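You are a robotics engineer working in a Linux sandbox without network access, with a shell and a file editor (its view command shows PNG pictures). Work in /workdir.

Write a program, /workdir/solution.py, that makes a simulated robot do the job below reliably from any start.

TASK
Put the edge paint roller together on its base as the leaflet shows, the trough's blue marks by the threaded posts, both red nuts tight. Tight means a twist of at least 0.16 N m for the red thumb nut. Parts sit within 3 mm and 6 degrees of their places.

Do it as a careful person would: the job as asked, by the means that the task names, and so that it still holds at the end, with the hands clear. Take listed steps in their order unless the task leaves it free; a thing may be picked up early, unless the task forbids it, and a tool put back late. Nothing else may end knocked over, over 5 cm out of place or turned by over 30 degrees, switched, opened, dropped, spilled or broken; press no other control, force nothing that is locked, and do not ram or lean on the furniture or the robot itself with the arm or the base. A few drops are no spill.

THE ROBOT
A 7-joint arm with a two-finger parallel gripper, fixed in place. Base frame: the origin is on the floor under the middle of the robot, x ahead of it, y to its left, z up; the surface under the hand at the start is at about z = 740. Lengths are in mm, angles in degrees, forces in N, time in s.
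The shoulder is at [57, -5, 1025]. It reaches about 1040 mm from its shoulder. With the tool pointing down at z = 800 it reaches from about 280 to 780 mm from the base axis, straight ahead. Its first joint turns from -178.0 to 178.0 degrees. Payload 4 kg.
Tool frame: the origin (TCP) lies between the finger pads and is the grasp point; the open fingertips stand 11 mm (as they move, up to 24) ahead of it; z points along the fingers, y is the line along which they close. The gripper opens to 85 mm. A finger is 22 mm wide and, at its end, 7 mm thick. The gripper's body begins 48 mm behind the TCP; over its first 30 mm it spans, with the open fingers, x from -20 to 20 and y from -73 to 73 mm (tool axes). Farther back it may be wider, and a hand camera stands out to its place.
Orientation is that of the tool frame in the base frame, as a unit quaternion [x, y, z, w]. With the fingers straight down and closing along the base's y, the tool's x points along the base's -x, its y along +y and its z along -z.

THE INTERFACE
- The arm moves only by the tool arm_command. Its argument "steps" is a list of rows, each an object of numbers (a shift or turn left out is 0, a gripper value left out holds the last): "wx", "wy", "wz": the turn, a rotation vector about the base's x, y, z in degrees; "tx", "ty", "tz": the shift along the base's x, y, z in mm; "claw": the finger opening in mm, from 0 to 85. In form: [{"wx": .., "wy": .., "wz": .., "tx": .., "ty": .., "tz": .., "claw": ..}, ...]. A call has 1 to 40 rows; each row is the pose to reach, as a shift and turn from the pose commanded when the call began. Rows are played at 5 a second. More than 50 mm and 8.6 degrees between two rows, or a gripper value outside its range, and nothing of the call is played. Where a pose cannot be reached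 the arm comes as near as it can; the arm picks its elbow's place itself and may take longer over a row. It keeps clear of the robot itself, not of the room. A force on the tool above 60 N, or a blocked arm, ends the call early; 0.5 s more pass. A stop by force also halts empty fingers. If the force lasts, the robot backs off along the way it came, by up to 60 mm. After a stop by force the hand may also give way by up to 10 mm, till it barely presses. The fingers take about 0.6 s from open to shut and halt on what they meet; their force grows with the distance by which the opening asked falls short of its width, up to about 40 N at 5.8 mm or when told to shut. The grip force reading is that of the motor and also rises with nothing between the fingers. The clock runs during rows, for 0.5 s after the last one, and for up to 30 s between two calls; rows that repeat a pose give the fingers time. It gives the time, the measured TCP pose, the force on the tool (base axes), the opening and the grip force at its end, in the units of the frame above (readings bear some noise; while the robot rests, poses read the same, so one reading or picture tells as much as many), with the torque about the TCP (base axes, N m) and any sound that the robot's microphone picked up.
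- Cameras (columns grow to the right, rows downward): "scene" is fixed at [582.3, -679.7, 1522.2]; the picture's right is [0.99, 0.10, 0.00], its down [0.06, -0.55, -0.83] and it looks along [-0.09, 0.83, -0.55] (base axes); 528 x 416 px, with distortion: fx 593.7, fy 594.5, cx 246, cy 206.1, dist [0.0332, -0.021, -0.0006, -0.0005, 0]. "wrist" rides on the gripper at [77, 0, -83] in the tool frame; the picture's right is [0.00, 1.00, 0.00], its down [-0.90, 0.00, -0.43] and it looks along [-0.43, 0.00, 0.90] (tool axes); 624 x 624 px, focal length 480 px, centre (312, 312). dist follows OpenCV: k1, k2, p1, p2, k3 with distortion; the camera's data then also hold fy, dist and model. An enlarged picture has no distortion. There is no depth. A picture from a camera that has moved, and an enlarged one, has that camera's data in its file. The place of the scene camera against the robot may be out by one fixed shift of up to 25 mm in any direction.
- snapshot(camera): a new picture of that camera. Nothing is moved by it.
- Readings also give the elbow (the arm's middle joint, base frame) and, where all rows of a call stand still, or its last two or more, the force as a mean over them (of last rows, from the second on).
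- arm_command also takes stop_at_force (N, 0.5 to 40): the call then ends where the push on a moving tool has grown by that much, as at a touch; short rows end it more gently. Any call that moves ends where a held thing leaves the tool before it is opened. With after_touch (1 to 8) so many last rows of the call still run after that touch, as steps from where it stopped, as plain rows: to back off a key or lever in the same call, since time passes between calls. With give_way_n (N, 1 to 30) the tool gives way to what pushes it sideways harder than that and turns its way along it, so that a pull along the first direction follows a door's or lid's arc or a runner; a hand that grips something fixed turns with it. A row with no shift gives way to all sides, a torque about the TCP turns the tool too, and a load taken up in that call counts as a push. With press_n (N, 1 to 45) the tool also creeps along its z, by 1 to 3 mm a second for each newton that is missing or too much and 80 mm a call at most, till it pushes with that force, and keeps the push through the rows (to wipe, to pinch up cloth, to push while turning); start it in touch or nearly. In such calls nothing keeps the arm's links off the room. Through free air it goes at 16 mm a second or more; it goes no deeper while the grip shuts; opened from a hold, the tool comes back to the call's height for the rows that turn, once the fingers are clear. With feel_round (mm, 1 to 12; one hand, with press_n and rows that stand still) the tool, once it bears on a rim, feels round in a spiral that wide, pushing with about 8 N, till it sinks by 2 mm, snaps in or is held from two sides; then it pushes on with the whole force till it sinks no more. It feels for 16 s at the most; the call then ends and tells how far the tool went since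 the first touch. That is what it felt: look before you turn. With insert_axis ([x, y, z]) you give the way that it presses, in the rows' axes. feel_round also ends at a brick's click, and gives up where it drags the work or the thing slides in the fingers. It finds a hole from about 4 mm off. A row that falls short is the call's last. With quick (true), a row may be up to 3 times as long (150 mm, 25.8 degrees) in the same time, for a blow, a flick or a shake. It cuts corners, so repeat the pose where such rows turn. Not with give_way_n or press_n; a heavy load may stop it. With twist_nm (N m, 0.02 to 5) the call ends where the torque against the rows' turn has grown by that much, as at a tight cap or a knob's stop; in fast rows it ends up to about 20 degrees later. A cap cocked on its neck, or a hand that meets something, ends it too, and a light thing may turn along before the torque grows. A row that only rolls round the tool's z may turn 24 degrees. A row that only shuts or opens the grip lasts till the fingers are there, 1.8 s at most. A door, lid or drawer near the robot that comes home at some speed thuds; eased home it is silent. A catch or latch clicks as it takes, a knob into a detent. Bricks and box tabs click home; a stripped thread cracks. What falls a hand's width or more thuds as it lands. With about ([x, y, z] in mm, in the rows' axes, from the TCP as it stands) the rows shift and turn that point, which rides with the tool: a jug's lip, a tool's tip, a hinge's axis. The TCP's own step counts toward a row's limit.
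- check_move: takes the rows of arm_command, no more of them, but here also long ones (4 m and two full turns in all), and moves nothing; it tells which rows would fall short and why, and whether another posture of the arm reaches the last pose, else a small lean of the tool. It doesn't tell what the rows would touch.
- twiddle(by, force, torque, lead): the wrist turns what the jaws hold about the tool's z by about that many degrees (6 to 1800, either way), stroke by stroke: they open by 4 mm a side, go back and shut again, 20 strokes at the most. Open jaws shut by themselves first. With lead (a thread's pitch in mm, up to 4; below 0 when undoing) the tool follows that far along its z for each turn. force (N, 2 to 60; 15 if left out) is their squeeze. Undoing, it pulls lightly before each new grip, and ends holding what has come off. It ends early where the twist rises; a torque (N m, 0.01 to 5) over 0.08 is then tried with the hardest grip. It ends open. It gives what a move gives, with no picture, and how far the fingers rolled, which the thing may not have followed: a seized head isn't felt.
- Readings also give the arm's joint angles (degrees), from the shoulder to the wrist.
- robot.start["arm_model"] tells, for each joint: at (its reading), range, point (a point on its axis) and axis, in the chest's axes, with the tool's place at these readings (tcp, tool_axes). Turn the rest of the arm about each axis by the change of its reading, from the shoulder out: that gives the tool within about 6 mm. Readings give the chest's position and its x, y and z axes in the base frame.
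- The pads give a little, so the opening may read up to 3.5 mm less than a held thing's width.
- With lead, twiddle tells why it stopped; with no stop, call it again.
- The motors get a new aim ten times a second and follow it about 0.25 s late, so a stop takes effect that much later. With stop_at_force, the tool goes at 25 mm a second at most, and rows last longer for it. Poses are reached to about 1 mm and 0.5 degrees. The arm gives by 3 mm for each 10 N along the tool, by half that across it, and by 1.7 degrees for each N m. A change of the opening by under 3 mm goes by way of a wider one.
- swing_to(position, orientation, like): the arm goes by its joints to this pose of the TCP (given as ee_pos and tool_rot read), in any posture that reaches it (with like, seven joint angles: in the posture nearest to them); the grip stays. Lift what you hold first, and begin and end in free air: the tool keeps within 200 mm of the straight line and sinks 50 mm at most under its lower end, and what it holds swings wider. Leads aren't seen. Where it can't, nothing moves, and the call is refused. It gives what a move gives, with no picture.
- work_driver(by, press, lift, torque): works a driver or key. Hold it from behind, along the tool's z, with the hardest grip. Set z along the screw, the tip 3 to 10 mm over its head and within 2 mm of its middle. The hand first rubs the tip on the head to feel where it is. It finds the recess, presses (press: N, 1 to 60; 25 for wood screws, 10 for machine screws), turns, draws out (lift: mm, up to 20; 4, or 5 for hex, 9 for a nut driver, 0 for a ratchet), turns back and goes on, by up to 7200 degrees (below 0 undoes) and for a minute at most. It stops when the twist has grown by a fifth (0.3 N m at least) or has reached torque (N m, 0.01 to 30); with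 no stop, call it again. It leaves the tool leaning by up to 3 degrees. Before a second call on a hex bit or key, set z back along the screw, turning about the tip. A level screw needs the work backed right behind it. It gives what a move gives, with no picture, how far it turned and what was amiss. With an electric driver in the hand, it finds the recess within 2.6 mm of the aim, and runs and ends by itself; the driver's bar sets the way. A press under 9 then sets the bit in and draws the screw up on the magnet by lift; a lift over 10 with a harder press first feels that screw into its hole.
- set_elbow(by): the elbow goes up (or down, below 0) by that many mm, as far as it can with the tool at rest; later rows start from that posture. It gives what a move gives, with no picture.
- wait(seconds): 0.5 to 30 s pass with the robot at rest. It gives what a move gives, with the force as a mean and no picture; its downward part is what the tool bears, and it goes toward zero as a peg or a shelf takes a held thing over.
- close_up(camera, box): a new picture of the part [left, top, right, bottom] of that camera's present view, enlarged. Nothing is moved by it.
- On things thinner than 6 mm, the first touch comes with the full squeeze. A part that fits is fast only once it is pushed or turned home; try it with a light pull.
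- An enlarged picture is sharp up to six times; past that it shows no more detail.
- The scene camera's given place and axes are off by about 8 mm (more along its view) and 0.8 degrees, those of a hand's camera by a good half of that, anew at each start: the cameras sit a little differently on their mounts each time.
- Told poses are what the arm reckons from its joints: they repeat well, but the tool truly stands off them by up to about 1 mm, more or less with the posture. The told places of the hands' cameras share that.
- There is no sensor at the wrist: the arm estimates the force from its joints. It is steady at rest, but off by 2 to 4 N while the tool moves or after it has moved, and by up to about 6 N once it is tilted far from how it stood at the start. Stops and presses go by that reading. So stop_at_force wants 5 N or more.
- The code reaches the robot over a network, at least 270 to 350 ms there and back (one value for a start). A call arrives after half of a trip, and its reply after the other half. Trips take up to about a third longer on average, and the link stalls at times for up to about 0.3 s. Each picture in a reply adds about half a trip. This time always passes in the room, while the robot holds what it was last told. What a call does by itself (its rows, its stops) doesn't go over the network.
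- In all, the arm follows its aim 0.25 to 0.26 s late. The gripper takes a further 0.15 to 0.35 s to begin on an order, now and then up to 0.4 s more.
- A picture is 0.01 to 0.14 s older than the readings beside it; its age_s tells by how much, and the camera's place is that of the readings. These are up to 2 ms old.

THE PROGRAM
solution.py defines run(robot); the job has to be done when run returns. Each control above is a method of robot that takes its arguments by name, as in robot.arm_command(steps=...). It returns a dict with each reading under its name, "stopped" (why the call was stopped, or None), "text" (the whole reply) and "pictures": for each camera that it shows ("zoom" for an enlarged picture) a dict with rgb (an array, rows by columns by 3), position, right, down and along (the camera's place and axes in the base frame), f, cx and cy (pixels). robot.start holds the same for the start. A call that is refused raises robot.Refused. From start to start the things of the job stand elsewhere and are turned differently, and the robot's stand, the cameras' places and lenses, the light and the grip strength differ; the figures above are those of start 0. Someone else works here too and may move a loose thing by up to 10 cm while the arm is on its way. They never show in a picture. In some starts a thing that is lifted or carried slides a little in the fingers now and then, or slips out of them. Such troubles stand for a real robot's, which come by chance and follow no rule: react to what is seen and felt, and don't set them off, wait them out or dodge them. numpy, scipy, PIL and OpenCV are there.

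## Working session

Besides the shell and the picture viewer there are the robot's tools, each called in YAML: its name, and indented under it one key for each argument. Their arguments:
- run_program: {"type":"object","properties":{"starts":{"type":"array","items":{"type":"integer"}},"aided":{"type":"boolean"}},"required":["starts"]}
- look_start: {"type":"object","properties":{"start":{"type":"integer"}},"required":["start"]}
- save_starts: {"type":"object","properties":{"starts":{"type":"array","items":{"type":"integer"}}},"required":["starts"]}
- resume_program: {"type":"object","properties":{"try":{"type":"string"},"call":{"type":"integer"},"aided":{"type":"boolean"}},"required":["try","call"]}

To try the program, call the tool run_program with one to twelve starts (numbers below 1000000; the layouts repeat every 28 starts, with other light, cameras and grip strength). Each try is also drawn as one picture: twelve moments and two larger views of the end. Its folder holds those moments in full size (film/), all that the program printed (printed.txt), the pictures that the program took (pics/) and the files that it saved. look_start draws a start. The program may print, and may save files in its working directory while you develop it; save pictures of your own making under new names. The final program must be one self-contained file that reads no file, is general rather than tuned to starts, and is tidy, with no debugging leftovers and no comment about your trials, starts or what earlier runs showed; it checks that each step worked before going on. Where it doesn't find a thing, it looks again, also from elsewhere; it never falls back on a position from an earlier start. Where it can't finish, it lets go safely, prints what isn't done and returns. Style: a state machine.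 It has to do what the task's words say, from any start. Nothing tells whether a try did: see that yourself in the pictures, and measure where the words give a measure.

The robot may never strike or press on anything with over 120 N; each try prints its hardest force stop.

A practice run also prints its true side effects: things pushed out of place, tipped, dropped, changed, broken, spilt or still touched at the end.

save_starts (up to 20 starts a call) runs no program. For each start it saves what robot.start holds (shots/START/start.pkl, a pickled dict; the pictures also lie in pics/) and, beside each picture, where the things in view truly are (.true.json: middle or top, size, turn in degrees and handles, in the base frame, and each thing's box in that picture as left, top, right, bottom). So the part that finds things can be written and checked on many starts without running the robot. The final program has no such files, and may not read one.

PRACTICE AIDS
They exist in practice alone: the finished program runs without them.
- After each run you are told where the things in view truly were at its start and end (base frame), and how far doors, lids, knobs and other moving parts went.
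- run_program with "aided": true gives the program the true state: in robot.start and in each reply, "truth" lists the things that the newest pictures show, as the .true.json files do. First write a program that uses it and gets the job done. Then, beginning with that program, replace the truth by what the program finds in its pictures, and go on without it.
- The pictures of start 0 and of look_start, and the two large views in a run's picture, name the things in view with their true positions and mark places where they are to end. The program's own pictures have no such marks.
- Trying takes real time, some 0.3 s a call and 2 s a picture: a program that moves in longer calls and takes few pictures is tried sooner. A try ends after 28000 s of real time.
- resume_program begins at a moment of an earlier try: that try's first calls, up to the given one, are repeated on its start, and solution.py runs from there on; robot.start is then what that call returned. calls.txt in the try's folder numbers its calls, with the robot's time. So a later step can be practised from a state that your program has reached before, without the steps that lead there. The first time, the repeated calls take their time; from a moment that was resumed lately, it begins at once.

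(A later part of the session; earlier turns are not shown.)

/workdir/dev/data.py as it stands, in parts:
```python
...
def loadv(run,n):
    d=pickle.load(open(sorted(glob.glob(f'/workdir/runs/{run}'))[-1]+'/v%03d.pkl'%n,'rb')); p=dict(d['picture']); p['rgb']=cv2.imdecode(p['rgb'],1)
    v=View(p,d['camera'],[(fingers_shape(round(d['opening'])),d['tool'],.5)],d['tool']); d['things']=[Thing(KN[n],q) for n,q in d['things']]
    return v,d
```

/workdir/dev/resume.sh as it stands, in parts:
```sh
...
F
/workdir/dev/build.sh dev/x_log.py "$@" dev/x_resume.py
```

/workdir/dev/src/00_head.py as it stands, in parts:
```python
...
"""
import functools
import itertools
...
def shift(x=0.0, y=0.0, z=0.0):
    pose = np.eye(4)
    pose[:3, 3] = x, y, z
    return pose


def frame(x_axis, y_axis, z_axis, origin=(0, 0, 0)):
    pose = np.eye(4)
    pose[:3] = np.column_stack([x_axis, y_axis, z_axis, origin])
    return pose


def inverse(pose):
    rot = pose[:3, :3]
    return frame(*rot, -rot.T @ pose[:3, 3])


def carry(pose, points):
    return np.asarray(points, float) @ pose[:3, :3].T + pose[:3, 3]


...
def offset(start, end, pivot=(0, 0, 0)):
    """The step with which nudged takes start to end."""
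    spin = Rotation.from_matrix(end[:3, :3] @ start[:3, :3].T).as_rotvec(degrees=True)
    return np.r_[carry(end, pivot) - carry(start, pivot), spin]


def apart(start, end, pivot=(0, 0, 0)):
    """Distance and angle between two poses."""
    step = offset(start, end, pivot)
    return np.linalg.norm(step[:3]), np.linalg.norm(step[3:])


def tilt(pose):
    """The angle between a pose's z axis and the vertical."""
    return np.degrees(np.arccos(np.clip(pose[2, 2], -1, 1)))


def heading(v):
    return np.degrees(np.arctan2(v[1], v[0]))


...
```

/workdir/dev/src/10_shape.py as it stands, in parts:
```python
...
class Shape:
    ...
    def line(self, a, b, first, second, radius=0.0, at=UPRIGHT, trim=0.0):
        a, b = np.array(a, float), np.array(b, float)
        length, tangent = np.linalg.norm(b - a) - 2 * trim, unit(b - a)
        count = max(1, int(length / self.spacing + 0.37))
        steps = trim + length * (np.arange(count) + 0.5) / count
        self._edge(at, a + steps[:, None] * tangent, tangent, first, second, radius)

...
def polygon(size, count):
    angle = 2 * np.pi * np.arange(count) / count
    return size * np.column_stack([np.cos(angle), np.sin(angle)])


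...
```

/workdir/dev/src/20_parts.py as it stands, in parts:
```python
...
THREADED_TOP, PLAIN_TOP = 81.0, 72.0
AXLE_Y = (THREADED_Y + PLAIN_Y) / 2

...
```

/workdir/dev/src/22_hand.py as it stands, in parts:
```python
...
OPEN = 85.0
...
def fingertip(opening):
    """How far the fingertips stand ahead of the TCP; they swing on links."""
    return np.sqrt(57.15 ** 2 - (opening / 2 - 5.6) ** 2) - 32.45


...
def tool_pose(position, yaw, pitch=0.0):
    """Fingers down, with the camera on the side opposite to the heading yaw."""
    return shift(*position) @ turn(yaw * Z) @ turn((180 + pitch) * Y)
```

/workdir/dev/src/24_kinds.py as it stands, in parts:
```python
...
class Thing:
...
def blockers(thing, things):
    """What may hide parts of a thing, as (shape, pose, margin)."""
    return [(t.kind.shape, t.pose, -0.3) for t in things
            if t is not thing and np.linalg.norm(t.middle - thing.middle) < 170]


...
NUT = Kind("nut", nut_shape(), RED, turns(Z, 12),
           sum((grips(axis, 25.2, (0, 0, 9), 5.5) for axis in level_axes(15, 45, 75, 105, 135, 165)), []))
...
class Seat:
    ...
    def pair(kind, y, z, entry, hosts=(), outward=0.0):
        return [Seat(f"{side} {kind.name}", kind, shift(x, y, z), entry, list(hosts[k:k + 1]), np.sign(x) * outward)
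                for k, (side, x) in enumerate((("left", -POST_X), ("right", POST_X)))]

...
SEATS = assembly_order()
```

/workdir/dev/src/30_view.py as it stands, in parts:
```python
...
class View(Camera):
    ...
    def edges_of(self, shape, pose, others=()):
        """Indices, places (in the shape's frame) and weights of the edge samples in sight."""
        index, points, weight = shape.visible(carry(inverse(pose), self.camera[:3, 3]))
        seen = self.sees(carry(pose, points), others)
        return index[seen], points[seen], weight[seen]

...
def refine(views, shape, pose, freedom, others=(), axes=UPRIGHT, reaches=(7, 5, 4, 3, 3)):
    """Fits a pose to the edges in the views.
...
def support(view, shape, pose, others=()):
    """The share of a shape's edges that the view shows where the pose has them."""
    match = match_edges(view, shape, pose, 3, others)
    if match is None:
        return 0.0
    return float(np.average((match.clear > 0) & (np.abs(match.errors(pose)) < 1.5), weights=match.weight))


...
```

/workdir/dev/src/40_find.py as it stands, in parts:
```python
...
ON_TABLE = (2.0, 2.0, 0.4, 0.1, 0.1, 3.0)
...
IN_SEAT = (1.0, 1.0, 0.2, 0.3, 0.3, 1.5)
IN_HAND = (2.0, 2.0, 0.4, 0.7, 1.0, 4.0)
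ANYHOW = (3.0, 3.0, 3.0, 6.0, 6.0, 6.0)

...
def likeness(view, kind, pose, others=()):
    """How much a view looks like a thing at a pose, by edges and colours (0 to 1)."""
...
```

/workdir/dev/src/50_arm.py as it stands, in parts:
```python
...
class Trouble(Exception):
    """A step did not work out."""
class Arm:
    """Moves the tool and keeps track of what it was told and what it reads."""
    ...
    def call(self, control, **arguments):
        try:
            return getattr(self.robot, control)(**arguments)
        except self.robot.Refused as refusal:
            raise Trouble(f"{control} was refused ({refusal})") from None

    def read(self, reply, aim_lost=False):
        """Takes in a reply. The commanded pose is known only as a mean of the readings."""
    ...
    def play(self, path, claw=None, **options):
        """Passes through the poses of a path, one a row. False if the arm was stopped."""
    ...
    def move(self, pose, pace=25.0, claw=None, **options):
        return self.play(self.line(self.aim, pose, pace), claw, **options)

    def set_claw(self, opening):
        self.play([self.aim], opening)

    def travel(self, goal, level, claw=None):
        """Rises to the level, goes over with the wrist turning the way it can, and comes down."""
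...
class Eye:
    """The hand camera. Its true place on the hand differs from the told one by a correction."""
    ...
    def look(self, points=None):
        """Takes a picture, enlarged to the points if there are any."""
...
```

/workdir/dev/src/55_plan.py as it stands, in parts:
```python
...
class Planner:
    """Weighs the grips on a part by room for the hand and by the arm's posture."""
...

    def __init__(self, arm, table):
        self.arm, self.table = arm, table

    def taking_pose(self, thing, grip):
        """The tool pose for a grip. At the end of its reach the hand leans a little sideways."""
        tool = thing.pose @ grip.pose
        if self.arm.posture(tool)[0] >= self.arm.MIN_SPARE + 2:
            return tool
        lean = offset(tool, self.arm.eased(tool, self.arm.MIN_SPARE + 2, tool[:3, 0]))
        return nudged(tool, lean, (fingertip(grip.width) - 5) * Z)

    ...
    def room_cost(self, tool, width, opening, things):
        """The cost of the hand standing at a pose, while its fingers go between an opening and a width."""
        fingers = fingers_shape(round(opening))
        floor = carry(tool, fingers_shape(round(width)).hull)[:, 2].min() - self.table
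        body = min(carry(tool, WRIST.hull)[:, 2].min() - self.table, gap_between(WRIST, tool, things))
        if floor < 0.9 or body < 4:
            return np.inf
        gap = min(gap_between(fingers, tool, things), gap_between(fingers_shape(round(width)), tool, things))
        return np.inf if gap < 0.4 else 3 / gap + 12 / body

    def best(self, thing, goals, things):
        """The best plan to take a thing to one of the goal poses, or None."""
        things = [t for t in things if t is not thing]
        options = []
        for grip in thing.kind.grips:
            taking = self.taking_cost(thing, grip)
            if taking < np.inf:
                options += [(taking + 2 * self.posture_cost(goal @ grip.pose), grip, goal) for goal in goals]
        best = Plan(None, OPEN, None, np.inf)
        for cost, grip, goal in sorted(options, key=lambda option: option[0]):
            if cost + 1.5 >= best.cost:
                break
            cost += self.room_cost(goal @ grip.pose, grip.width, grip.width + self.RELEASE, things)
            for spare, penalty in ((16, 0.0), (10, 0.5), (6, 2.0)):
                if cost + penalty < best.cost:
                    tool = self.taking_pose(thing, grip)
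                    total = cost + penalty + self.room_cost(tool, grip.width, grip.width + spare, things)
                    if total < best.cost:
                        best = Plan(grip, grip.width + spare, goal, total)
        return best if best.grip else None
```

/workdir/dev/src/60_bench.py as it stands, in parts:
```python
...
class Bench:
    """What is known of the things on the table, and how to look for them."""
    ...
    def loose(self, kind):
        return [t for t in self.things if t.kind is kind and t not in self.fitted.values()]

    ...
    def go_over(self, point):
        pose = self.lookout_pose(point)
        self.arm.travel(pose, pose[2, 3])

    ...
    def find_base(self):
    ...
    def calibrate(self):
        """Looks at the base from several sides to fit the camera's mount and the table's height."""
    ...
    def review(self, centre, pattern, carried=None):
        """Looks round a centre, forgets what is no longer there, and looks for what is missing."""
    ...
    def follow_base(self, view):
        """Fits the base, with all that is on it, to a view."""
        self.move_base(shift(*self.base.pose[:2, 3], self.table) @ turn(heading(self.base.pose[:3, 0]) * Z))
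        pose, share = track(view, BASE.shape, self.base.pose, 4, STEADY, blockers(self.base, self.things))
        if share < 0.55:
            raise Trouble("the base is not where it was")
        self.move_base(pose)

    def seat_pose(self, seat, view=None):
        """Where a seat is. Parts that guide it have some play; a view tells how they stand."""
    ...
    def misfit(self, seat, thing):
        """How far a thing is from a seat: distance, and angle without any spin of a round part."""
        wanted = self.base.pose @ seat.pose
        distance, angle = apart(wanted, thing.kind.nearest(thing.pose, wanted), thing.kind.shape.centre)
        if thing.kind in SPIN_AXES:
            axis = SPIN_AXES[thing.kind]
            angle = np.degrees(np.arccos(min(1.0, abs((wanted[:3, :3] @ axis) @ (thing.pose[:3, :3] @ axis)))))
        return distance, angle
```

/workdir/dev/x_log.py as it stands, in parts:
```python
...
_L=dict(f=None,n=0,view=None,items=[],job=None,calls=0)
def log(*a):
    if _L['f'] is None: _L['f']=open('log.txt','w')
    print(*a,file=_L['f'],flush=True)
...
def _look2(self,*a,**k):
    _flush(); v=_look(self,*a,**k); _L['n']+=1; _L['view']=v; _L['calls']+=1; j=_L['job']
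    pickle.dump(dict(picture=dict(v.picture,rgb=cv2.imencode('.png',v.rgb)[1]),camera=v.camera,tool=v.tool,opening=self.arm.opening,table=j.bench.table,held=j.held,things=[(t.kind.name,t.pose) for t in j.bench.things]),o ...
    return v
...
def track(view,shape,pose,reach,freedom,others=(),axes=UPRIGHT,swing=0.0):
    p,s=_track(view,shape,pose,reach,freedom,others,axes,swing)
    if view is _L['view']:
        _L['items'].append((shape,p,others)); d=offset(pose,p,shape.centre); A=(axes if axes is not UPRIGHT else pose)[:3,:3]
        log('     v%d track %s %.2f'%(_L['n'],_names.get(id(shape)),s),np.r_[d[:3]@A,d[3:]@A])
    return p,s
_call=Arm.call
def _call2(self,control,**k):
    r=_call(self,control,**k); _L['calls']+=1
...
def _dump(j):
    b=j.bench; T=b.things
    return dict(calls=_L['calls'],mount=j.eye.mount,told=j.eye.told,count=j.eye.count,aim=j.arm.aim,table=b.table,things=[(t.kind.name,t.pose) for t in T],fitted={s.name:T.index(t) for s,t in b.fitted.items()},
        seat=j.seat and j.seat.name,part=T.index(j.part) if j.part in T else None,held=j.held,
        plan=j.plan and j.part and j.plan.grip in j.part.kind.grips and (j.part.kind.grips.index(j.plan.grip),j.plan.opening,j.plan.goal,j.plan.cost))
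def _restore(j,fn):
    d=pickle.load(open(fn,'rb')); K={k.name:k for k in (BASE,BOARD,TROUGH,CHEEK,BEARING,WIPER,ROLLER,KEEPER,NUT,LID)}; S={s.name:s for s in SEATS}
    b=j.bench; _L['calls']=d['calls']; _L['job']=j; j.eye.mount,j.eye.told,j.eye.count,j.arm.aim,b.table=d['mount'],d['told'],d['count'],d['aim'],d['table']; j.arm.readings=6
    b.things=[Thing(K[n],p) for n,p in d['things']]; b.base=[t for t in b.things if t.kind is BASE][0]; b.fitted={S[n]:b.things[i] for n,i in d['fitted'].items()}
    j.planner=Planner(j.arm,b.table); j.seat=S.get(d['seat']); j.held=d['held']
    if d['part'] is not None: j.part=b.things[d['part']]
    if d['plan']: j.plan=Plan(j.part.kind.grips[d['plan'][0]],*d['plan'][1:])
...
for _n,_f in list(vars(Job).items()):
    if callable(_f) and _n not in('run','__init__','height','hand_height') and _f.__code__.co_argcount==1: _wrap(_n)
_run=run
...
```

View /workdir/start0/pics/000_scene.png

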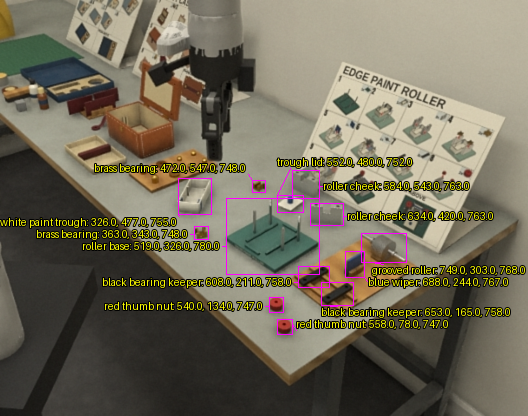

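```bash
cd /workdir; cat > dev/src/70_job.py <<'EOF'
# ------------------------------------------------------------------ the job

class Job:
    """The state machine. Each state is a method that returns the next one."""

    MAX_SETBACKS = 9
    TORQUE = 0.28

    def __init__(self, robot):
        self.arm = Arm(robot)
        self.eye = Eye(robot, self.arm)
        self.bench = Bench(robot, self.arm, self.eye)
        self.planner = Planner(self.arm, self.bench)
        self.seat = None    # the next seat to fill
        self.target = None  # where the part goes: that seat, or a spot on the table
        self.part = None
        self.plan = None
        self.held = None    # the part's pose in the tool frame
        self.setbacks = collections.Counter()

    def run(self):
        state = self.locate
        while state:
            try:
                state = state()
            except Trouble as trouble:
                print(f"{self.seat.name if self.seat else 'base'}: {trouble}")
                self.setbacks[self.seat] += 1
                state = self.recover if self.setbacks[self.seat] < self.MAX_SETBACKS else self.withdraw
        undone = [seat.name for seat in SEATS if seat not in self.bench.fitted]
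        print("Not done: " + ", ".join(undone) if undone else "All parts sit in their places and both nuts are tight.")

    # Helpers

    def holding(self):
        return self.held is not None and self.arm.opening > max(1.0, self.plan.grip.width - 6)

    def check_hold(self):
        if not self.holding():
            raise Trouble("it slipped out of the fingers")

    def tool_for(self, height):
        """The tool pose that has the held part at a height over its goal."""
        return shift(z=height) @ self.plan.goal @ inverse(self.held)

    def height(self):
        return offset(self.plan.goal, self.arm.pose @ self.held, self.part.kind.shape.centre)[2]

    def goals(self, view=None):
        pose = self.bench.seat_pose(self.target, view)
        return [pose @ same for same in self.target.kind.symmetries]

    def rise(self, height, pace=10.0):
        if not self.arm.move(shift(z=height) @ self.arm.aim, pace):
            raise Trouble(f"the hand could not rise ({self.arm.stopped})")

    def look_at_goal(self, *more):
        around = carry(self.plan.goal, self.part.kind.shape.centre) + np.column_stack([polygon(45, 4), np.zeros(4)])
        hosts = [self.bench.fitted[host].hull for host in self.target.hosts]
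        return self.eye.look(np.vstack([carry(self.plan.goal, self.part.kind.shape.hull), around, *hosts, *more]))

    # States

    def locate(self):
        """Finds the base, fits the hand camera on it, and looks for the parts."""
        self.bench.find_base()
        self.bench.calibrate()
        self.bench.review(self.bench.base.middle, Bench.ALL_ROUND)
        return self.choose

    def choose(self):
        """Picks the next seat, a part for it and a grip."""
        seat = next((seat for seat in SEATS if seat not in self.bench.fitted), None)
        if seat is None:
            return self.inspect
        self.seat = self.target = seat
        parts = self.bench.loose(seat.kind)
        if not parts:
            return self.search
        plans = [(part, self.planner.best(part, self.goals())) for part in parts]
        self.part, self.plan = min(plans, key=lambda pair: pair[1].cost if pair[1] else np.inf)
        return self.approach if self.plan else self.rearrange

    def search(self):
        """Looks for a missing part, farther and farther round the base."""
        for pattern in (Bench.ALL_ROUND, Bench.FAR_ROUND):
            self.bench.review(self.bench.base.middle + 17 * self.setbacks[self.seat] * X, pattern)
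            if self.bench.loose(self.seat.kind):
                return self.choose
        self.setbacks[self.seat] += 3
        raise Trouble("it was not found")

    def rearrange(self):
        raise Trouble("no grip takes it to its seat")

    def approach(self):
        """Hovers over the part and makes sure of where it lies."""
        part = self.part
        above = shift(z=48) @ self.planner.taking_pose(part, self.plan.grip)
        self.arm.travel(above, self.bench.table + 135, self.plan.opening)
        view = self.eye.look(part.middle + 1.3 * (part.hull - part.middle))
        others = blockers(part, self.bench.things)
        pose, _ = track(view, part.kind.shape, part.pose, 5, ON_TABLE, others, swing=6)
        if likeness(view, part.kind, pose, others) < 0.6:
            raise Trouble("it is not where it was")
        part.pose = pose
        return self.grasp

    def grasp(self):
        grip = self.plan.grip
        tool = self.planner.taking_pose(self.part, grip)
        path = Arm.line(self.arm.aim, shift(z=25) @ tool, 5) + Arm.line(shift(z=25) @ tool, tool, 4)
        if not self.arm.play(path, stop_at_force=9) and apart(self.arm.pose, tool)[0] > 1.5:
            raise Trouble("the fingers met something on their way down")
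        self.arm.set_claw(grip.width - 10)
        if not -3.5 < self.arm.opening - grip.width < 2:
            self.arm.set_claw(self.plan.opening)
            raise Trouble("the fingers did not close on it as planned")
        self.held = inverse(grip.pose)
        return self.transport

    def transport(self):
        """Lifts the part and takes it over its goal."""
        self.rise(20, 7)
        self.check_hold()
        hang = self.arm.pose[2, 3] - carry(self.arm.pose @ self.held, self.part.kind.shape.hull)[:, 2].min()
        self.arm.travel(self.tool_for(self.target.entry + 10), self.bench.table + THREADED_TOP + 17 + hang)
        return self.align

    def align(self):
        """Sees how the part sits in the fingers and where its seat is, and brings the one over the other."""
        part, shape = self.part, self.part.kind.shape
        for _ in range(5):
            self.check_hold()
            view = self.look_at_goal(carry(self.arm.pose @ self.held, shape.hull))
            freedom = PIVOTING if self.plan.grip.pivot else IN_HAND
            part.pose, share = track(view, shape, view.tool @ self.held, 12, freedom, (), view.tool @ frame(X, Z, -Y), 20)
            if share < 0.45:
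                raise Trouble("it was not recognised in the fingers")
            self.held = inverse(view.tool) @ part.pose
            self.bench.follow_base(view)
            self.plan.goal = min(self.goals(view), key=lambda goal: apart(goal, part.pose)[1])
            step = offset(part.pose, self.plan.goal, shape.centre)
            if np.linalg.norm(step[:2]) < 2.5 and np.linalg.norm(step[3:]) < 3:
                return self.insert
            self.arm.move(self.tool_for(self.target.entry + 8), 4)
        raise Trouble("it could not be lined up")

    def insert(self):
        """Lowers the part gently, and feels for the way in where it catches."""
        entry = self.target.entry
        home = THREAD_START + 1.3 if self.target.kind is NUT else 1.7
        stations = [self.arm.aim] + [self.tool_for(h) for h in (entry + 3, entry - 4, min(3, entry - 4), -0.5)]
        self.arm.play([pose for start, end, pace in zip(stations, stations[1:], (2, 1.5, 4, 1.5))
                       for pose in Arm.line(start, end, pace)], stop_at_force=7)
        for _ in range(2):
            if self.holding() and self.height() > home:
                self.arm.play([self.arm.aim] * 2, press_n=10, feel_round=2.5, insert_axis=[0, 0, -1])
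        self.check_hold()
        if self.height() > home:
            raise Trouble("it does not go in")
        return self.tighten if self.target.kind is NUT else self.release

    def tighten(self):
        """Centres the hand on the nut and screws it down till the torque is reached twice running."""
        nut, post = self.part, self.plan.goal[:3, 3]
        nut.pose = shift(z=self.height()) @ self.plan.goal
        self.arm.set_claw(self.plan.grip.width + 10)
        self.held = None
        tip = nut.pose[2, 3] + 4.5
        tool = tool_pose((*post[:2], tip + fingertip(self.plan.grip.width)), heading(self.arm.aim[:3, 1]) - 90)
        self.arm.play(Arm.line(self.arm.aim, shift(z=2) @ tool, 3) + [tool])
        for _ in range(8):
            reply = self.arm.call("twiddle", by=1800, lead=1.0, torque=self.TORQUE, force=15)
            self.arm.read(reply, aim_lost=True)
            if self.arm.stopped and reply["fingers rolled"] < 25:
                return self.release
        raise Trouble("it does not get tight")

    def release(self):
        if self.held is not None:
            self.arm.set_claw(self.plan.grip.width + Planner.RELEASE)
        self.held, self.part.pose = None, self.plan.goal
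        self.rise(48)
        return self.verify

    def verify(self):
        """Looks whether the part sits in its seat."""
        view = self.look_at_goal()
        self.bench.follow_base(view)
        if not self.bench.sits(self.target, self.part, [view]):
            raise Trouble("it does not sit right")
        self.bench.fitted[self.target] = self.part
        return self.choose

    def inspect(self):
        """Looks the whole assembly over from two sides."""
        base = self.bench.base
        views = []
        for step in (-70 * Y, 70 * Y):
            self.bench.go_over(base.middle + step)
            views.append(self.eye.look(base.hull))
        self.bench.follow_base(views[0])
        for seat, thing in self.bench.fitted.items():
            self.bench.sits(seat, thing, views)
        return self.withdraw

    def recover(self):
        """Gets the hand clear after a setback and finds out how things stand."""
        if self.holding():
            self.arm.move(shift(z=max(5.0, self.target.entry - self.height())) @ self.arm.aim, 6)
            return self.transport
        lost = self.held is not None
        if lost:
            self.part.pose, self.held = self.arm.pose @ self.held, None
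            self.bench.things.remove(self.part)
        self.arm.move(shift(z=max(5.0, self.bench.table + 135 - self.arm.aim[2, 3])) @ self.arm.aim, 10)
        if self.seat is None:
            return self.locate
        self.arm.set_claw(OPEN)
        self.bench.review((self.part or self.bench.base).middle, Bench.NEARBY)
        return self.choose

    def withdraw(self):
        return None


def run(robot):
    Job(robot).run()
EOF
python3 - <<'EOF'
import re
def sub(fn,a,b,c=1):
    s=open(fn).read(); assert a in s,(fn,a); open(fn,'w').write(s.replace(a,b) if c==0 else s.replace(a,b,c))
sub('dev/src/00_head.py','import functools','import collections\nimport functools')
sub('dev/src/40_find.py','ANYHOW =','PIVOTING = (2.0, 2.0, 0.4, 0.7, 5.0, 4.0)\nANYHOW =')
sub('dev/src/20_parts.py','AXLE_Y =','THREAD_START = 6.5\nAXLE_Y =')
sub('dev/src/55_plan.py','''    def __init__(self, arm, table):
        self.arm, self.table = arm, table''','''    def __init__(self, arm, bench):
        self.arm, self.bench = arm, bench''')
sub('dev/src/55_plan.py','- self.table','- self.bench.table',0)
sub('dev/src/55_plan.py','def best(self, thing, goals, things):','def best(self, thing, goals):')
sub('dev/src/55_plan.py','things = [t for t in things if t is not thing]','things = [t for t in self.bench.things if t is not thing]')
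sub('dev/src/60_bench.py','''        return distance, angle
''','''        return distance, angle

    def sits(self, seat, thing, views):
        """Whether the views show a thing in a seat."""
        shape, others = thing.kind.shape, blockers(thing, self.things)
        start, _ = track(views[0], shape, thing.pose, 3, IN_SEAT, others, swing=15 * (thing.kind is NUT))
        fits = [refine(views, shape, start, freedom, others) for freedom in (IN_SEAT, ANYHOW)]
        thing.pose, share = fits[fits[1][1] > fits[0][1] + 0.12]
        distance, angle = self.misfit(seat, thing)
        return share > 0.5 and distance < 2.7 and angle < 5.5
''')
# dev log
sub('dev/x_log.py',"j.planner=Planner(j.arm,b.table); j.seat=S.get(d['seat'])","j.eye.white=d['white']; j.target=j.seat=S.get(d['seat'])")
sub('dev/x_log.py',"return dict(calls=_L['calls'],","return dict(calls=_L['calls'],white=j.eye.white,")
sub('dev/x_log.py',"not in('run','__init__','height','hand_height')","not in('run','__init__','height','holding','check_hold','look_at_goal')")
sub('dev/x_log.py',"opening=self.arm.opening,table","white=self.white,opening=self.arm.opening,table")
sub('dev/x_log.py',"_call=Arm.call\n","""_sits=Bench.sits
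def _sits2(self,seat,thing,views):
    r=_sits(self,seat,thing,views); o=blockers(thing,self.things); sh=thing.kind.shape
    a=refine(views,sh,thing.pose,ANYHOW,o)
    log('     SITS',seat.name,r,'sup %.2f'%np.mean([support(v,sh,thing.pose,o) for v in views]),np.array(self.misfit(seat,thing)),'any %.2f'%a[1],np.array(self.misfit(seat,Thing(thing.kind,a[0]))),'n',[len(v.edges_of(sh,thing.pose,o)[0]) for v in views])
    return r
Bench.sits=_sits2
_cands=candidates
def candidates(views,kind,tiles,stances,known):
    t=time.process_time(); r=_cands(views,kind,tiles,stances,known)
    log('     cands',kind.name,len(stances),'%.1fs'%(time.process_time()-t),[('%.2f'%s,n,*np.round(carry(p,kind.shape.centre)).astype(int).tolist()) for s,p,n in r[:5]]); return r
_review=Bench.review
def _review2(self,centre,pattern,*a,**k):
    log('     review',centre,len(pattern),'from v%d'%(_L['n']+1)); _review(self,centre,pattern,*a,**k)
    log('     known',[(t.kind.name,*np.round(t.middle).astype(int).tolist(),int(tilt(t.pose))) for t in self.things if t not in self.fitted.values()])
Bench.review=_review2
_best=Planner.best
def _best2(self,thing,goals):
    t=time.process_time(); p=_best(self,thing,goals)
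    log('     plan',thing.kind.name,thing.middle,'%.1fs'%(time.process_time()-t),p and 'cost %.1f w %.0f/%.0f lean %.0f -> %.0f'%(p.cost,p.grip.width,p.opening,180-tilt(thing.pose@p.grip.pose),180-tilt(p.goal@p.grip.pose))); return p
Planner.best=_best2
_call=Arm.call
""")
sub('dev/data.py',"d['tool']); d['things']","d['tool'],d.get('white')); d['things']")
EOF
dev/build.sh dev/x_log.py
```

```text
1754 solution.py
```

run_program:
  starts: [0,5]

```text
start 0: the program ran to its end; ended at 990 s after 230 calls; force stops 0; side effects: none; picture: runs/021_start0/film.png
truly, at the start (base frame, mm): roller base middle [519.0, 326.0, 780.0], turned -41.0 degrees; white paint trough middle [326.0, 477.0, 755.0], turned 175.0 degrees; roller cheek middle [584.0, 543.0, 763.0], turned -127.0 degrees; brass bearing middle [363.0, 343.0, 748.0], turned -68.0 degrees; black bearing keeper middle [608.0, 211.0, 758.0], turned -46.0 degrees; roller cheek middle [634.0, 420.0, 763.0], turned 88.0 degrees; brass bearing middle [472.0, 547.0, 748.0], turned -131.0 degrees; black bearing keeper middle [653.0, 165.0, 758.0], turned -46.0 degrees; grooved roller middle [749.0, 303.0, 768.0], turned -46.0 degrees; blue wiper middle [688.0, 244.0, 767.0], turned 44.0 degrees; trough lid middle [552.0, 480.0, 752.0], turned 57.0 degrees; red thumb nut middle [540.0, 134.0, 747.0], turned -112.0 degrees; red thumb nut middle [558.0, 78.0, 747.0], turned 21.0 degrees
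truly, at the end (base frame, mm): roller base middle [519.0, 327.0, 780.0], turned -41.0 degrees; white paint trough middle [519.0, 327.0, 769.0], turned -41.0 degrees; roller cheek middle [559.0, 310.0, 777.0], turned 139.0 degrees; brass bearing middle [496.0, 365.0, 792.0], turned -41.0 degrees; black bearing keeper middle [496.0, 365.0, 804.0], turned -42.0 degrees; roller cheek middle [497.0, 365.0, 777.0], turned -41.0 degrees; brass bearing middle [560.0, 309.0, 792.0], turned 139.0 degrees; black bearing keeper middle [559.0, 309.0, 804.0], turned -41.0 degrees; grooved roller middle [529.0, 337.0, 793.0], turned -41.0 degrees; blue wiper middle [545.0, 357.0, 779.0], turned -41.0 degrees; trough lid middle [498.0, 302.0, 790.0], turned 139.0 degrees; red thumb nut middle [575.0, 327.0, 815.0], turned -73.0 degrees; red thumb nut middle [512.0, 382.0, 815.0], turned 167.0 degrees; roller parts board middle [688.0, 244.0, 750.0], turned -46.0 degrees; leaflet middle [777.0, 537.0, 873.0], turned -42.0 degrees; brass handle collar middle [257.0, 574.0, 753.0], turned -45.0 degrees
right cheek: the arm was stopped on its way (the pose was not reached)
right cheek: the arm was stopped on its way (the pose was not reached)
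right cheek: the arm was stopped on its way (the pose was not reached)
right cheek: the arm was stopped on its way (the pose was not reached)
right cheek: the arm was stopped on its way (the pose was not reached)
right cheek: the arm was stopped on its way (the pose was not reached)
right cheek: the arm was stopped on its way (the pose was not reached)
wiper: it does not go in
wiper: the hand could not rise (the pose was not reached)
All parts sit in their places and both nuts are tight.

start 5: the program ran to its end; ended at 915 s after 192 calls; force stops 0; side effects: none; picture: runs/021_start5/film.png
truly, at the start (base frame, mm): roller base middle [587.0, 222.0, 780.0], turned -52.0 degrees; white paint trough middle [420.0, 178.0, 755.0], turned -54.0 degrees; roller cheek middle [667.0, 367.0, 763.0], turned -90.0 degrees; brass bearing middle [494.0, 314.0, 748.0], turned -56.0 degrees; black bearing keeper middle [668.0, 79.0, 758.0], turned -52.0 degrees; roller cheek middle [530.0, 360.0, 763.0], turned 45.0 degrees; brass bearing middle [383.0, 268.0, 748.0], turned -167.0 degrees; black bearing keeper middle [708.0, 28.0, 758.0], turned -52.0 degrees; grooved roller middle [818.0, 155.0, 768.0], turned -52.0 degrees; blue wiper middle [751.0, 103.0, 767.0], turned 38.0 degrees; trough lid middle [386.0, 387.0, 752.0], turned 170.0 degrees; red thumb nut middle [555.0, 91.0, 747.0], turned -101.0 degrees; red thumb nut middle [592.0, -54.0, 747.0], turned 151.0 degrees; roller parts board middle [751.0, 103.0, 750.0], turned -52.0 degrees
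truly, at the end (base frame, mm): roller base middle [587.0, 222.0, 780.0], turned -52.0 degrees; white paint trough middle [587.0, 222.0, 769.0], turned -52.0 degrees; roller cheek middle [623.0, 198.0, 777.0], turned 128.0 degrees; brass bearing middle [623.0, 197.0, 792.0], turned -52.0 degrees; black bearing keeper middle [571.0, 264.0, 804.0], turned -52.0 degrees; roller cheek middle [571.0, 264.0, 777.0], turned -52.0 degrees; brass bearing middle [572.0, 264.0, 792.0], turned 128.0 degrees; black bearing keeper middle [624.0, 198.0, 804.0], turned -52.0 degrees; grooved roller middle [598.0, 230.0, 793.0], turned -52.0 degrees; blue wiper middle [619.0, 247.0, 779.0], turned -52.0 degrees; trough lid middle [561.0, 202.0, 790.0], turned 128.0 degrees; red thumb nut middle [591.0, 278.0, 815.0], turned -101.0 degrees; red thumb nut middle [642.0, 212.0, 815.0], turned -100.0 degrees; leaflet middle [848.0, 427.0, 873.0], turned -45.0 degrees; roller parts board middle [751.0, 103.0, 750.0], turned -52.0 degrees; brass handle collar middle [328.0, 433.0, 753.0], turned -45.0 degrees
All parts sit in their places and both nuts are tight.
```

```bash
cd /workdir; cut -c1-260 runs/021_start0/log.txt | head -150
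```

```text
#0 t=0 locate [None] w=85.1 
     #2 arm_command {} stop: None z 1042.2 F [0.2, -0.1, 1.2] w 85.1 0.0 {}
     cands base 1 1.8s [('0.91', 2, 516, 324, 780), ('0.67', 2, 516, 324, 780), ('0.51', 2, 514, 319, 780), ('0.37', 2, 507, 316, 780), ('0.36', 2, 507, 317, 780)]
     review [518.17 326.71 779.5 ] 6 from v11
     cands parts board 1 2.5s [('0.88', 3, 687, 244, 750), ('0.65', 3, 687, 244, 750), ('0.63', 3, 681, 239, 750), ('0.51', 3, 680, 238, 750), ('0.48', 3, 729, 285, 750)]
     cands trough 1 12.9s [('0.90', 3, 325, 477, 755), ('0.90', 3, 325, 477, 755), ('0.41', 2, 325, 477, 755), ('0.32', 2, 324, 477, 755), ('0.27', 1, 800, 416, 755)]
     cands lid 1 13.1s [('0.99', 3, 551, 480, 752), ('0.99', 3, 551, 480, 752), ('0.99', 3, 551, 480, 752), ('0.99', 3, 551, 480, 752), ('0.40', 2, 751, 303, 758)]
     cands nut 1 0.5s [('0.99', 3, 539, 134, 747), ('0.99', 3, 557, 79, 747), ('0.53', 1, 828, 447, 747)]
     cands bearing 1 1.5s [('0.90', 3, 471, 547, 747), ('0.84', 3, 362, 343, 748), ('0.54', 1, 211, 540, 747), ('0.50', 1, 213, 535, 747), ('0.49', 3, 365, 340, 761)]
     cands wiper 1 1.9s [('0.95', 3, 687, 245, 760), ('0.92', 3, 687, 244, 767), ('0.75', 3, 687, 244, 775), ('0.61', 3, 681, 239, 767), ('0.59', 3, 683, 240, 775)]
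     cands keeper 1 8.3s [('0.96', 3, 608, 211, 758), ('0.96', 3, 608, 211, 758), ('0.96', 3, 652, 165, 758), ('0.80', 3, 652, 165, 750), ('0.75', 3, 606, 212, 744)]
     cands roller 1 8.2s [('0.66', 2, 747, 303, 768), ('0.58', 1, 824, 410, 762), ('0.56', 2, 746, 302, 775), ('0.52', 2, 747, 296, 776), ('0.50', 2, 756, 297, 762)]
     v17 track roller 0.69 [ 0.01 -0.69 -0.18 -0.    0.02  2.39]
     cands cheek 1 10.6s [('0.91', 2, 583, 543, 763), ('0.85', 3, 633, 420, 763), ('0.62', 3, 633, 418, 763), ('0.57', 1, 833, 421, 763), ('0.52', 2, 614, 567, 763)]
     known [('base', 518, 327, 779, 0), ('parts board', 687, 244, 750, 0), ('trough', 325, 477, 755, 0), ('lid', 551, 480, 752, 0), ('nut', 539, 134, 747, 0), ('nut', 557, 79, 747, 0), ('bearing', 471, 547, 747, 0), ('bearing', 362, 343, 748, 0), ('wiper', 687
#34 t=107 choose [None] w=85.1 
     plan trough [325.22 477.21 754.99] 0.1s cost 4.8 w 52/68 lean 0 -> 0
#34 t=107 approach [trough] w=85.1 
     v18 track trough 0.89 [-0.11 -0.26  0.23 -0.04 -0.    0.11]
#36 t=125 grasp [trough] w=68.1 
     #37 arm_command {'stop_at_force': 9} stop: None z 777.7 F [-1.4, -0.7, 0.4] w 68.1 0.1 {}
     #38 arm_command {} stop: None z 778.1 F [-1.6, -0.6, -0.2] w 52.0 35.2 {}
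#38 t=130 transport [trough] w=52.0 h=-13.6
#41 t=143 align [trough] w=52.0 h=15.8
     v19 track trough 0.78 [-0.36  0.1  -0.02  0.12  0.1  -0.09]
     v19 track base 0.95 [ 0.12  0.52  0.06 -0.06  0.   -0.01]
#42 t=143 insert [trough] w=52.0 h=15.6
     #43 arm_command {'stop_at_force': 7} stop: None z 792.2 F [-0.6, 0.2, 1.1] w 52.0 35.3 {}
#43 t=147 release [trough] w=52.0 h=0.4
     #44 arm_command {} stop: None z 791.2 F [-1.2, -1.3, 1.6] w 58.0 0.0 {}
#45 t=150 verify [trough] w=58.0 
     v20 track base 0.83 [-0.02 -0.17  0.05 -0.1  -0.01 -0.  ]
     v20 track trough 0.84 [-0.1   0.34  0.19 -0.1  -0.01  0.12]
     SITS trough True sup 0.85 [0.61 0.16] any 0.83 [0.63 0.19] n [439]
#46 t=150 choose [trough] w=58.0 
     plan cheek [582.81 542.93 762.62] 0.3s cost 6.1 w 68/84 lean 8 -> 8
     plan cheek [633.31 420.06 762.56] 0.3s cost 2.7 w 68/84 lean 0 -> 0
#46 t=150 approach [left cheek] w=58.0 
     v21 track cheek 0.86 [ 0.38 -0.3   0.21  0.01 -0.    0.07]
#48 t=155 grasp [left cheek] w=84.0 
     #49 arm_command {'stop_at_force': 9} stop: None z 784.0 F [-0.7, -0.8, 0.3] w 84.0 0.0 {}
     #50 arm_command {} stop: None z 784.3 F [-0.6, -1.1, 0.8] w 68.1 37.1 {}
#50 t=161 transport [left cheek] w=68.1 h=-13.6
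#53 t=173 align [left cheek] w=68.1 h=76.8
     v22 track cheek 0.92 [ 0.07  0.32  0.02 -0.15 -0.22  0.17]
     v22 track base 0.87 [ 0.3   0.08 -0.11 -0.07 -0.    0.06]
#54 t=173 insert [left cheek] w=68.1 h=76.6
     #55 arm_command {'stop_at_force': 7} stop: None z 798.0 F [-1.8, -0.5, 1.2] w 68.1 38.1 {}
#55 t=180 release [left cheek] w=68.1 h=-0.1
     #56 arm_command {} stop: None z 796.9 F [-0.7, 0.2, -0.6] w 74.3 0.0 {}
#57 t=183 verify [left cheek] w=74.3 
     v23 track base 0.82 [-0.   -0.1  -0.05 -0.05 -0.03 -0.17]
     v23 track cheek 0.94 [-0.23  0.67  0.22 -0.05 -0.01  0.06]
     SITS left cheek True sup 0.95 [0.82 0.24] any 0.93 [0.88 0.24] n [236]
#58 t=183 choose [left cheek] w=74.3 
     plan cheek [582.81 542.93 762.62] 0.3s cost 6.0 w 68/84 lean 8 -> 8
#58 t=183 approach [right cheek] w=74.3 
  TROUBLE the arm was stopped on its way (the pose was not reached)
#59 t=190 recover [right cheek] w=84.4 
     #60 arm_command {} stop: None z 879.5 F [-1.4, -0.8, 1.0] w 84.4 0.0 {}
     #61 arm_command {} stop: None z 879.7 F [-1.3, -1.0, 0.6] w 84.4 0.0 {}
     review [582.81 542.93 762.62] 2 from v24
  TROUBLE the arm was stopped on its way (the pose was not reached)
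#62 t=194 recover [right cheek] w=84.4 
     #63 arm_command {} stop: None z 933.5 F [-1.5, -0.9, -1.0] w 84.4 0.1 {}
     #64 arm_command {} stop: None z 932.8 F [-1.5, 0.3, -1.0] w 84.4 0.0 {}
     review [582.81 542.93 762.62] 2 from v24
  TROUBLE the arm was stopped on its way (the pose was not reached)
#65 t=197 recover [right cheek] w=84.4 
     #66 arm_command {} stop: None z 946.0 F [-0.3, -1.5, 0.0] w 84.4 0.1 {}
     #67 arm_command {} stop: None z 946.0 F [-0.7, -1.0, 0.1] w 84.4 0.0 {}
     review [582.81 542.93 762.62] 2 from v24
  TROUBLE the arm was stopped on its way (the pose was not reached)
#68 t=202 recover [right cheek] w=84.4 
     #69 arm_command {} stop: None z 959.2 F [-0.9, -0.8, -1.1] w 84.4 0.0 {}
     #70 arm_command {} stop: None z 959.1 F [-1.1, -0.4, -0.5] w 84.4 0.0 {}
     review [582.81 542.93 762.62] 2 from v24
  TROUBLE the arm was stopped on its way (the pose was not reached)
#71 t=205 recover [right cheek] w=84.4 
     #72 arm_command {} stop: None z 983.1 F [-1.1, -1.4, -0.5] w 84.4 0.0 {}
     #73 arm_command {} stop: None z 983.1 F [-0.6, -0.3, -0.3] w 84.4 0.0 {}
     review [582.81 542.93 762.62] 2 from v24
  TROUBLE the arm was stopped on its way (the pose was not reached)
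#74 t=209 recover [right cheek] w=84.4 
     #75 arm_command {} stop: None z 996.7 F [0.0, -0.9, 0.2] w 84.4 0.1 {}
     #76 arm_command {} stop: None z 996.0 F [0.2, -0.4, 0.0] w 84.4 0.2 {}
     review [582.81 542.93 762.62] 2 from v24
  TROUBLE the arm was stopped on its way (the pose was not reached)
#77 t=212 recover [right cheek] w=84.4 
     #78 arm_command {} stop: None z 1007.0 F [-1.2, -0.8, -0.2] w 84.4 0.1 {}
     #79 arm_command {} stop: None z 1006.9 F [-1.1, -0.7, 0.0] w 84.4 0.0 {}
     review [582.81 542.93 762.62] 2 from v24
     known [('base', 519, 327, 779, 0), ('parts board', 687, 244, 750, 0), ('lid', 551, 480, 752, 0), ('nut', 539, 134, 747, 0), ('nut', 557, 79, 747, 0), ('bearing', 471, 547, 747, 0), ('bearing', 362, 343, 748, 0), ('wiper', 687, 244, 767, 0), ('keeper', 608
#84 t=228 choose [right cheek] w=84.4 
     plan cheek [582.8  543.2  762.59] 0.3s cost 6.0 w 68/84 lean 8 -> 8
#84 t=228 approach [right cheek] w=84.4 
     v26 track cheek 0.84 [ 0.26  0.17  0.21 -0.    0.    0.3 ]
#87 t=241 grasp [right cheek] w=84.4 
     #88 arm_command {'stop_at_force': 9} stop: None z 783.3 F [-0.8, -0.7, 0.3] w 84.4 0.0 {}
     #89 arm_command {} stop: None z 784.1 F [-0.6, 0.3, -0.3] w 68.1 36.2 {}
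#89 t=246 transport [right cheek] w=68.1 h=-13.7
#92 t=260 align [right cheek] w=68.1 h=77.0
     v27 track cheek 0.97 [ 0.01  0.2   0.05  0.05 -0.12 -0.22]
     v27 track base 0.93 [-0.39  0.11 -0.29 -0.06  0.04  0.22]
#93 t=260 insert [right cheek] w=68.1 h=77.1
     #94 arm_command {'stop_at_force': 7} stop: None z 798.0 F [-1.4, -0.8, 0.9] w 68.1 35.9 {}
#94 t=267 release [right cheek] w=68.1 h=0.3
     #95 arm_command {} stop: None z 797.0 F [-1.1, 0.2, -0.6] w 74.3 0.1 {}
#96 t=270 verify [right cheek] w=74.3 
     v28 track base 0.94 [ 0.29 -0.11  0.1  -0.07  0.07 -0.08]
     v28 track cheek 0.93 [-0.47  0.58  0.19  0.01  0.11  0.09]
     SITS right cheek True sup 0.96 [1.16 0.2 ] any 0.93 [1.23 0.25] n [188]
#97 t=270 choose [right cheek] w=74.3 
     plan bearing [471.17 547.18 747.44] 0.1s cost 3.1 w 21/37 lean 0 -> 0
     plan bearing [362.43 343.34 747.67] 0.0s cost 3.1 w 21/37 lean 0 -> 0
#97 t=270 approach [left bearing] w=74.3 
     v29 track bearing 0.96 [ 0.14 -0.5  -0.35  0.    0.   -0.18]
#99 t=276 grasp [left bearing] w=37.5 
     #100 arm_command {'stop_at_force': 9} stop: None z 766.8 F [-2.1, -0.6, 0.1] w 37.5 0.1 {}
     #101 arm_command {} stop: None z 767.3 F [-1.1, -1.3, -0.3] w 20.7 39.3 {}
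#101 t=281 transport [left bearing] w=20.7 h=-44.1
#103 t=286 align [left bearing] w=20.7 h=26.3
     v30 track bearing 0.95 [-0.04  0.39  0.05  0.02 -0.07  0.  ]
     v30 track base 0.76 [-0.09  0.43  0.2   0.   -0.05 -0.02]
     v30 track cheek 0.97 [ 0.24 -0.39  0.03  0.02  0.03 -0.08]
#104 t=286 insert [left bearing] w=20.7 h=25.9
     #105 arm_command {'stop_at_force': 7} stop: None z 811.7 F [-0.9, 0.4, 0.6] w 20.7 39.3 {}
#105 t=290 release [left bearing] w=20.7 h=-0.1
     #106 arm_command {} stop: None z 811.7 F [-1.8, -0.9, 0.7] w 27.1 0.1 {}
#107 t=294 verify [left bearing] w=27.1 
     v31 track base 0.82 [ 0.3  -0.03 -0.12 -0.06 -0.03 -0.02]
     v31 track bearing 0.92 [-0.36  0.01  0.05  0.1   0.08  0.33]
     SITS left bearing True sup 0.93 [0.49 0.51] any 0.92 [0.63 0.55] n [284]
#108 t=294 choose [left bearing] w=27.1 
     plan bearing [471.17 547.18 747.44] 0.0s cost 2.5 w 21/37 lean 0 -> 0
#108 t=294 approach [right bearing] w=27.1 
     v32 track bearing 0.94 [ 0.62  0.34 -0.2   0.01  0.01 -0.2 ]
#111 t=306 grasp [right bearing] w=37.3 
     #112 arm_command {'stop_at_force': 9} stop: None z 766.6 F [-0.6, -0.4, 0.5] w 37.3 0.0 {}
     #113 arm_command {} stop: None z 766.8 F [-0.7, -0.3, 0.6] w 20.7 35.8 {}
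#113 t=312 transport [right bearing] w=20.7 h=-44.3
#115 t=319 align [right bearing] w=20.7 h=26.0
     v33 track bearing 0.94 [ 0.64 -0.59 -0.02  0.05 -0.17 -0.4 ]
     v33 track base 0.84 [-0.41  0.2  -0.37 -0.01 -0.    0.04]
     v33 track cheek 0.98 [-0.02 -0.46  0.17 -0.09 -0.05 -0.26]
#116 t=319 insert [right bearing] w=20.7 h=26.8
     #117 arm_command {'stop_at_force': 7} stop: None z 810.8 F [-1.0, -1.4, 2.1] w 20.7 35.9 {}
#117 t=323 release [right bearing] w=20.7 h=0.5
     #118 arm_command {} stop: None z 809.6 F [-2.3, -1.3, -0.6] w 27.1 0.0 {}
#119 t=327 verify [right bearing] w=27.6 
```

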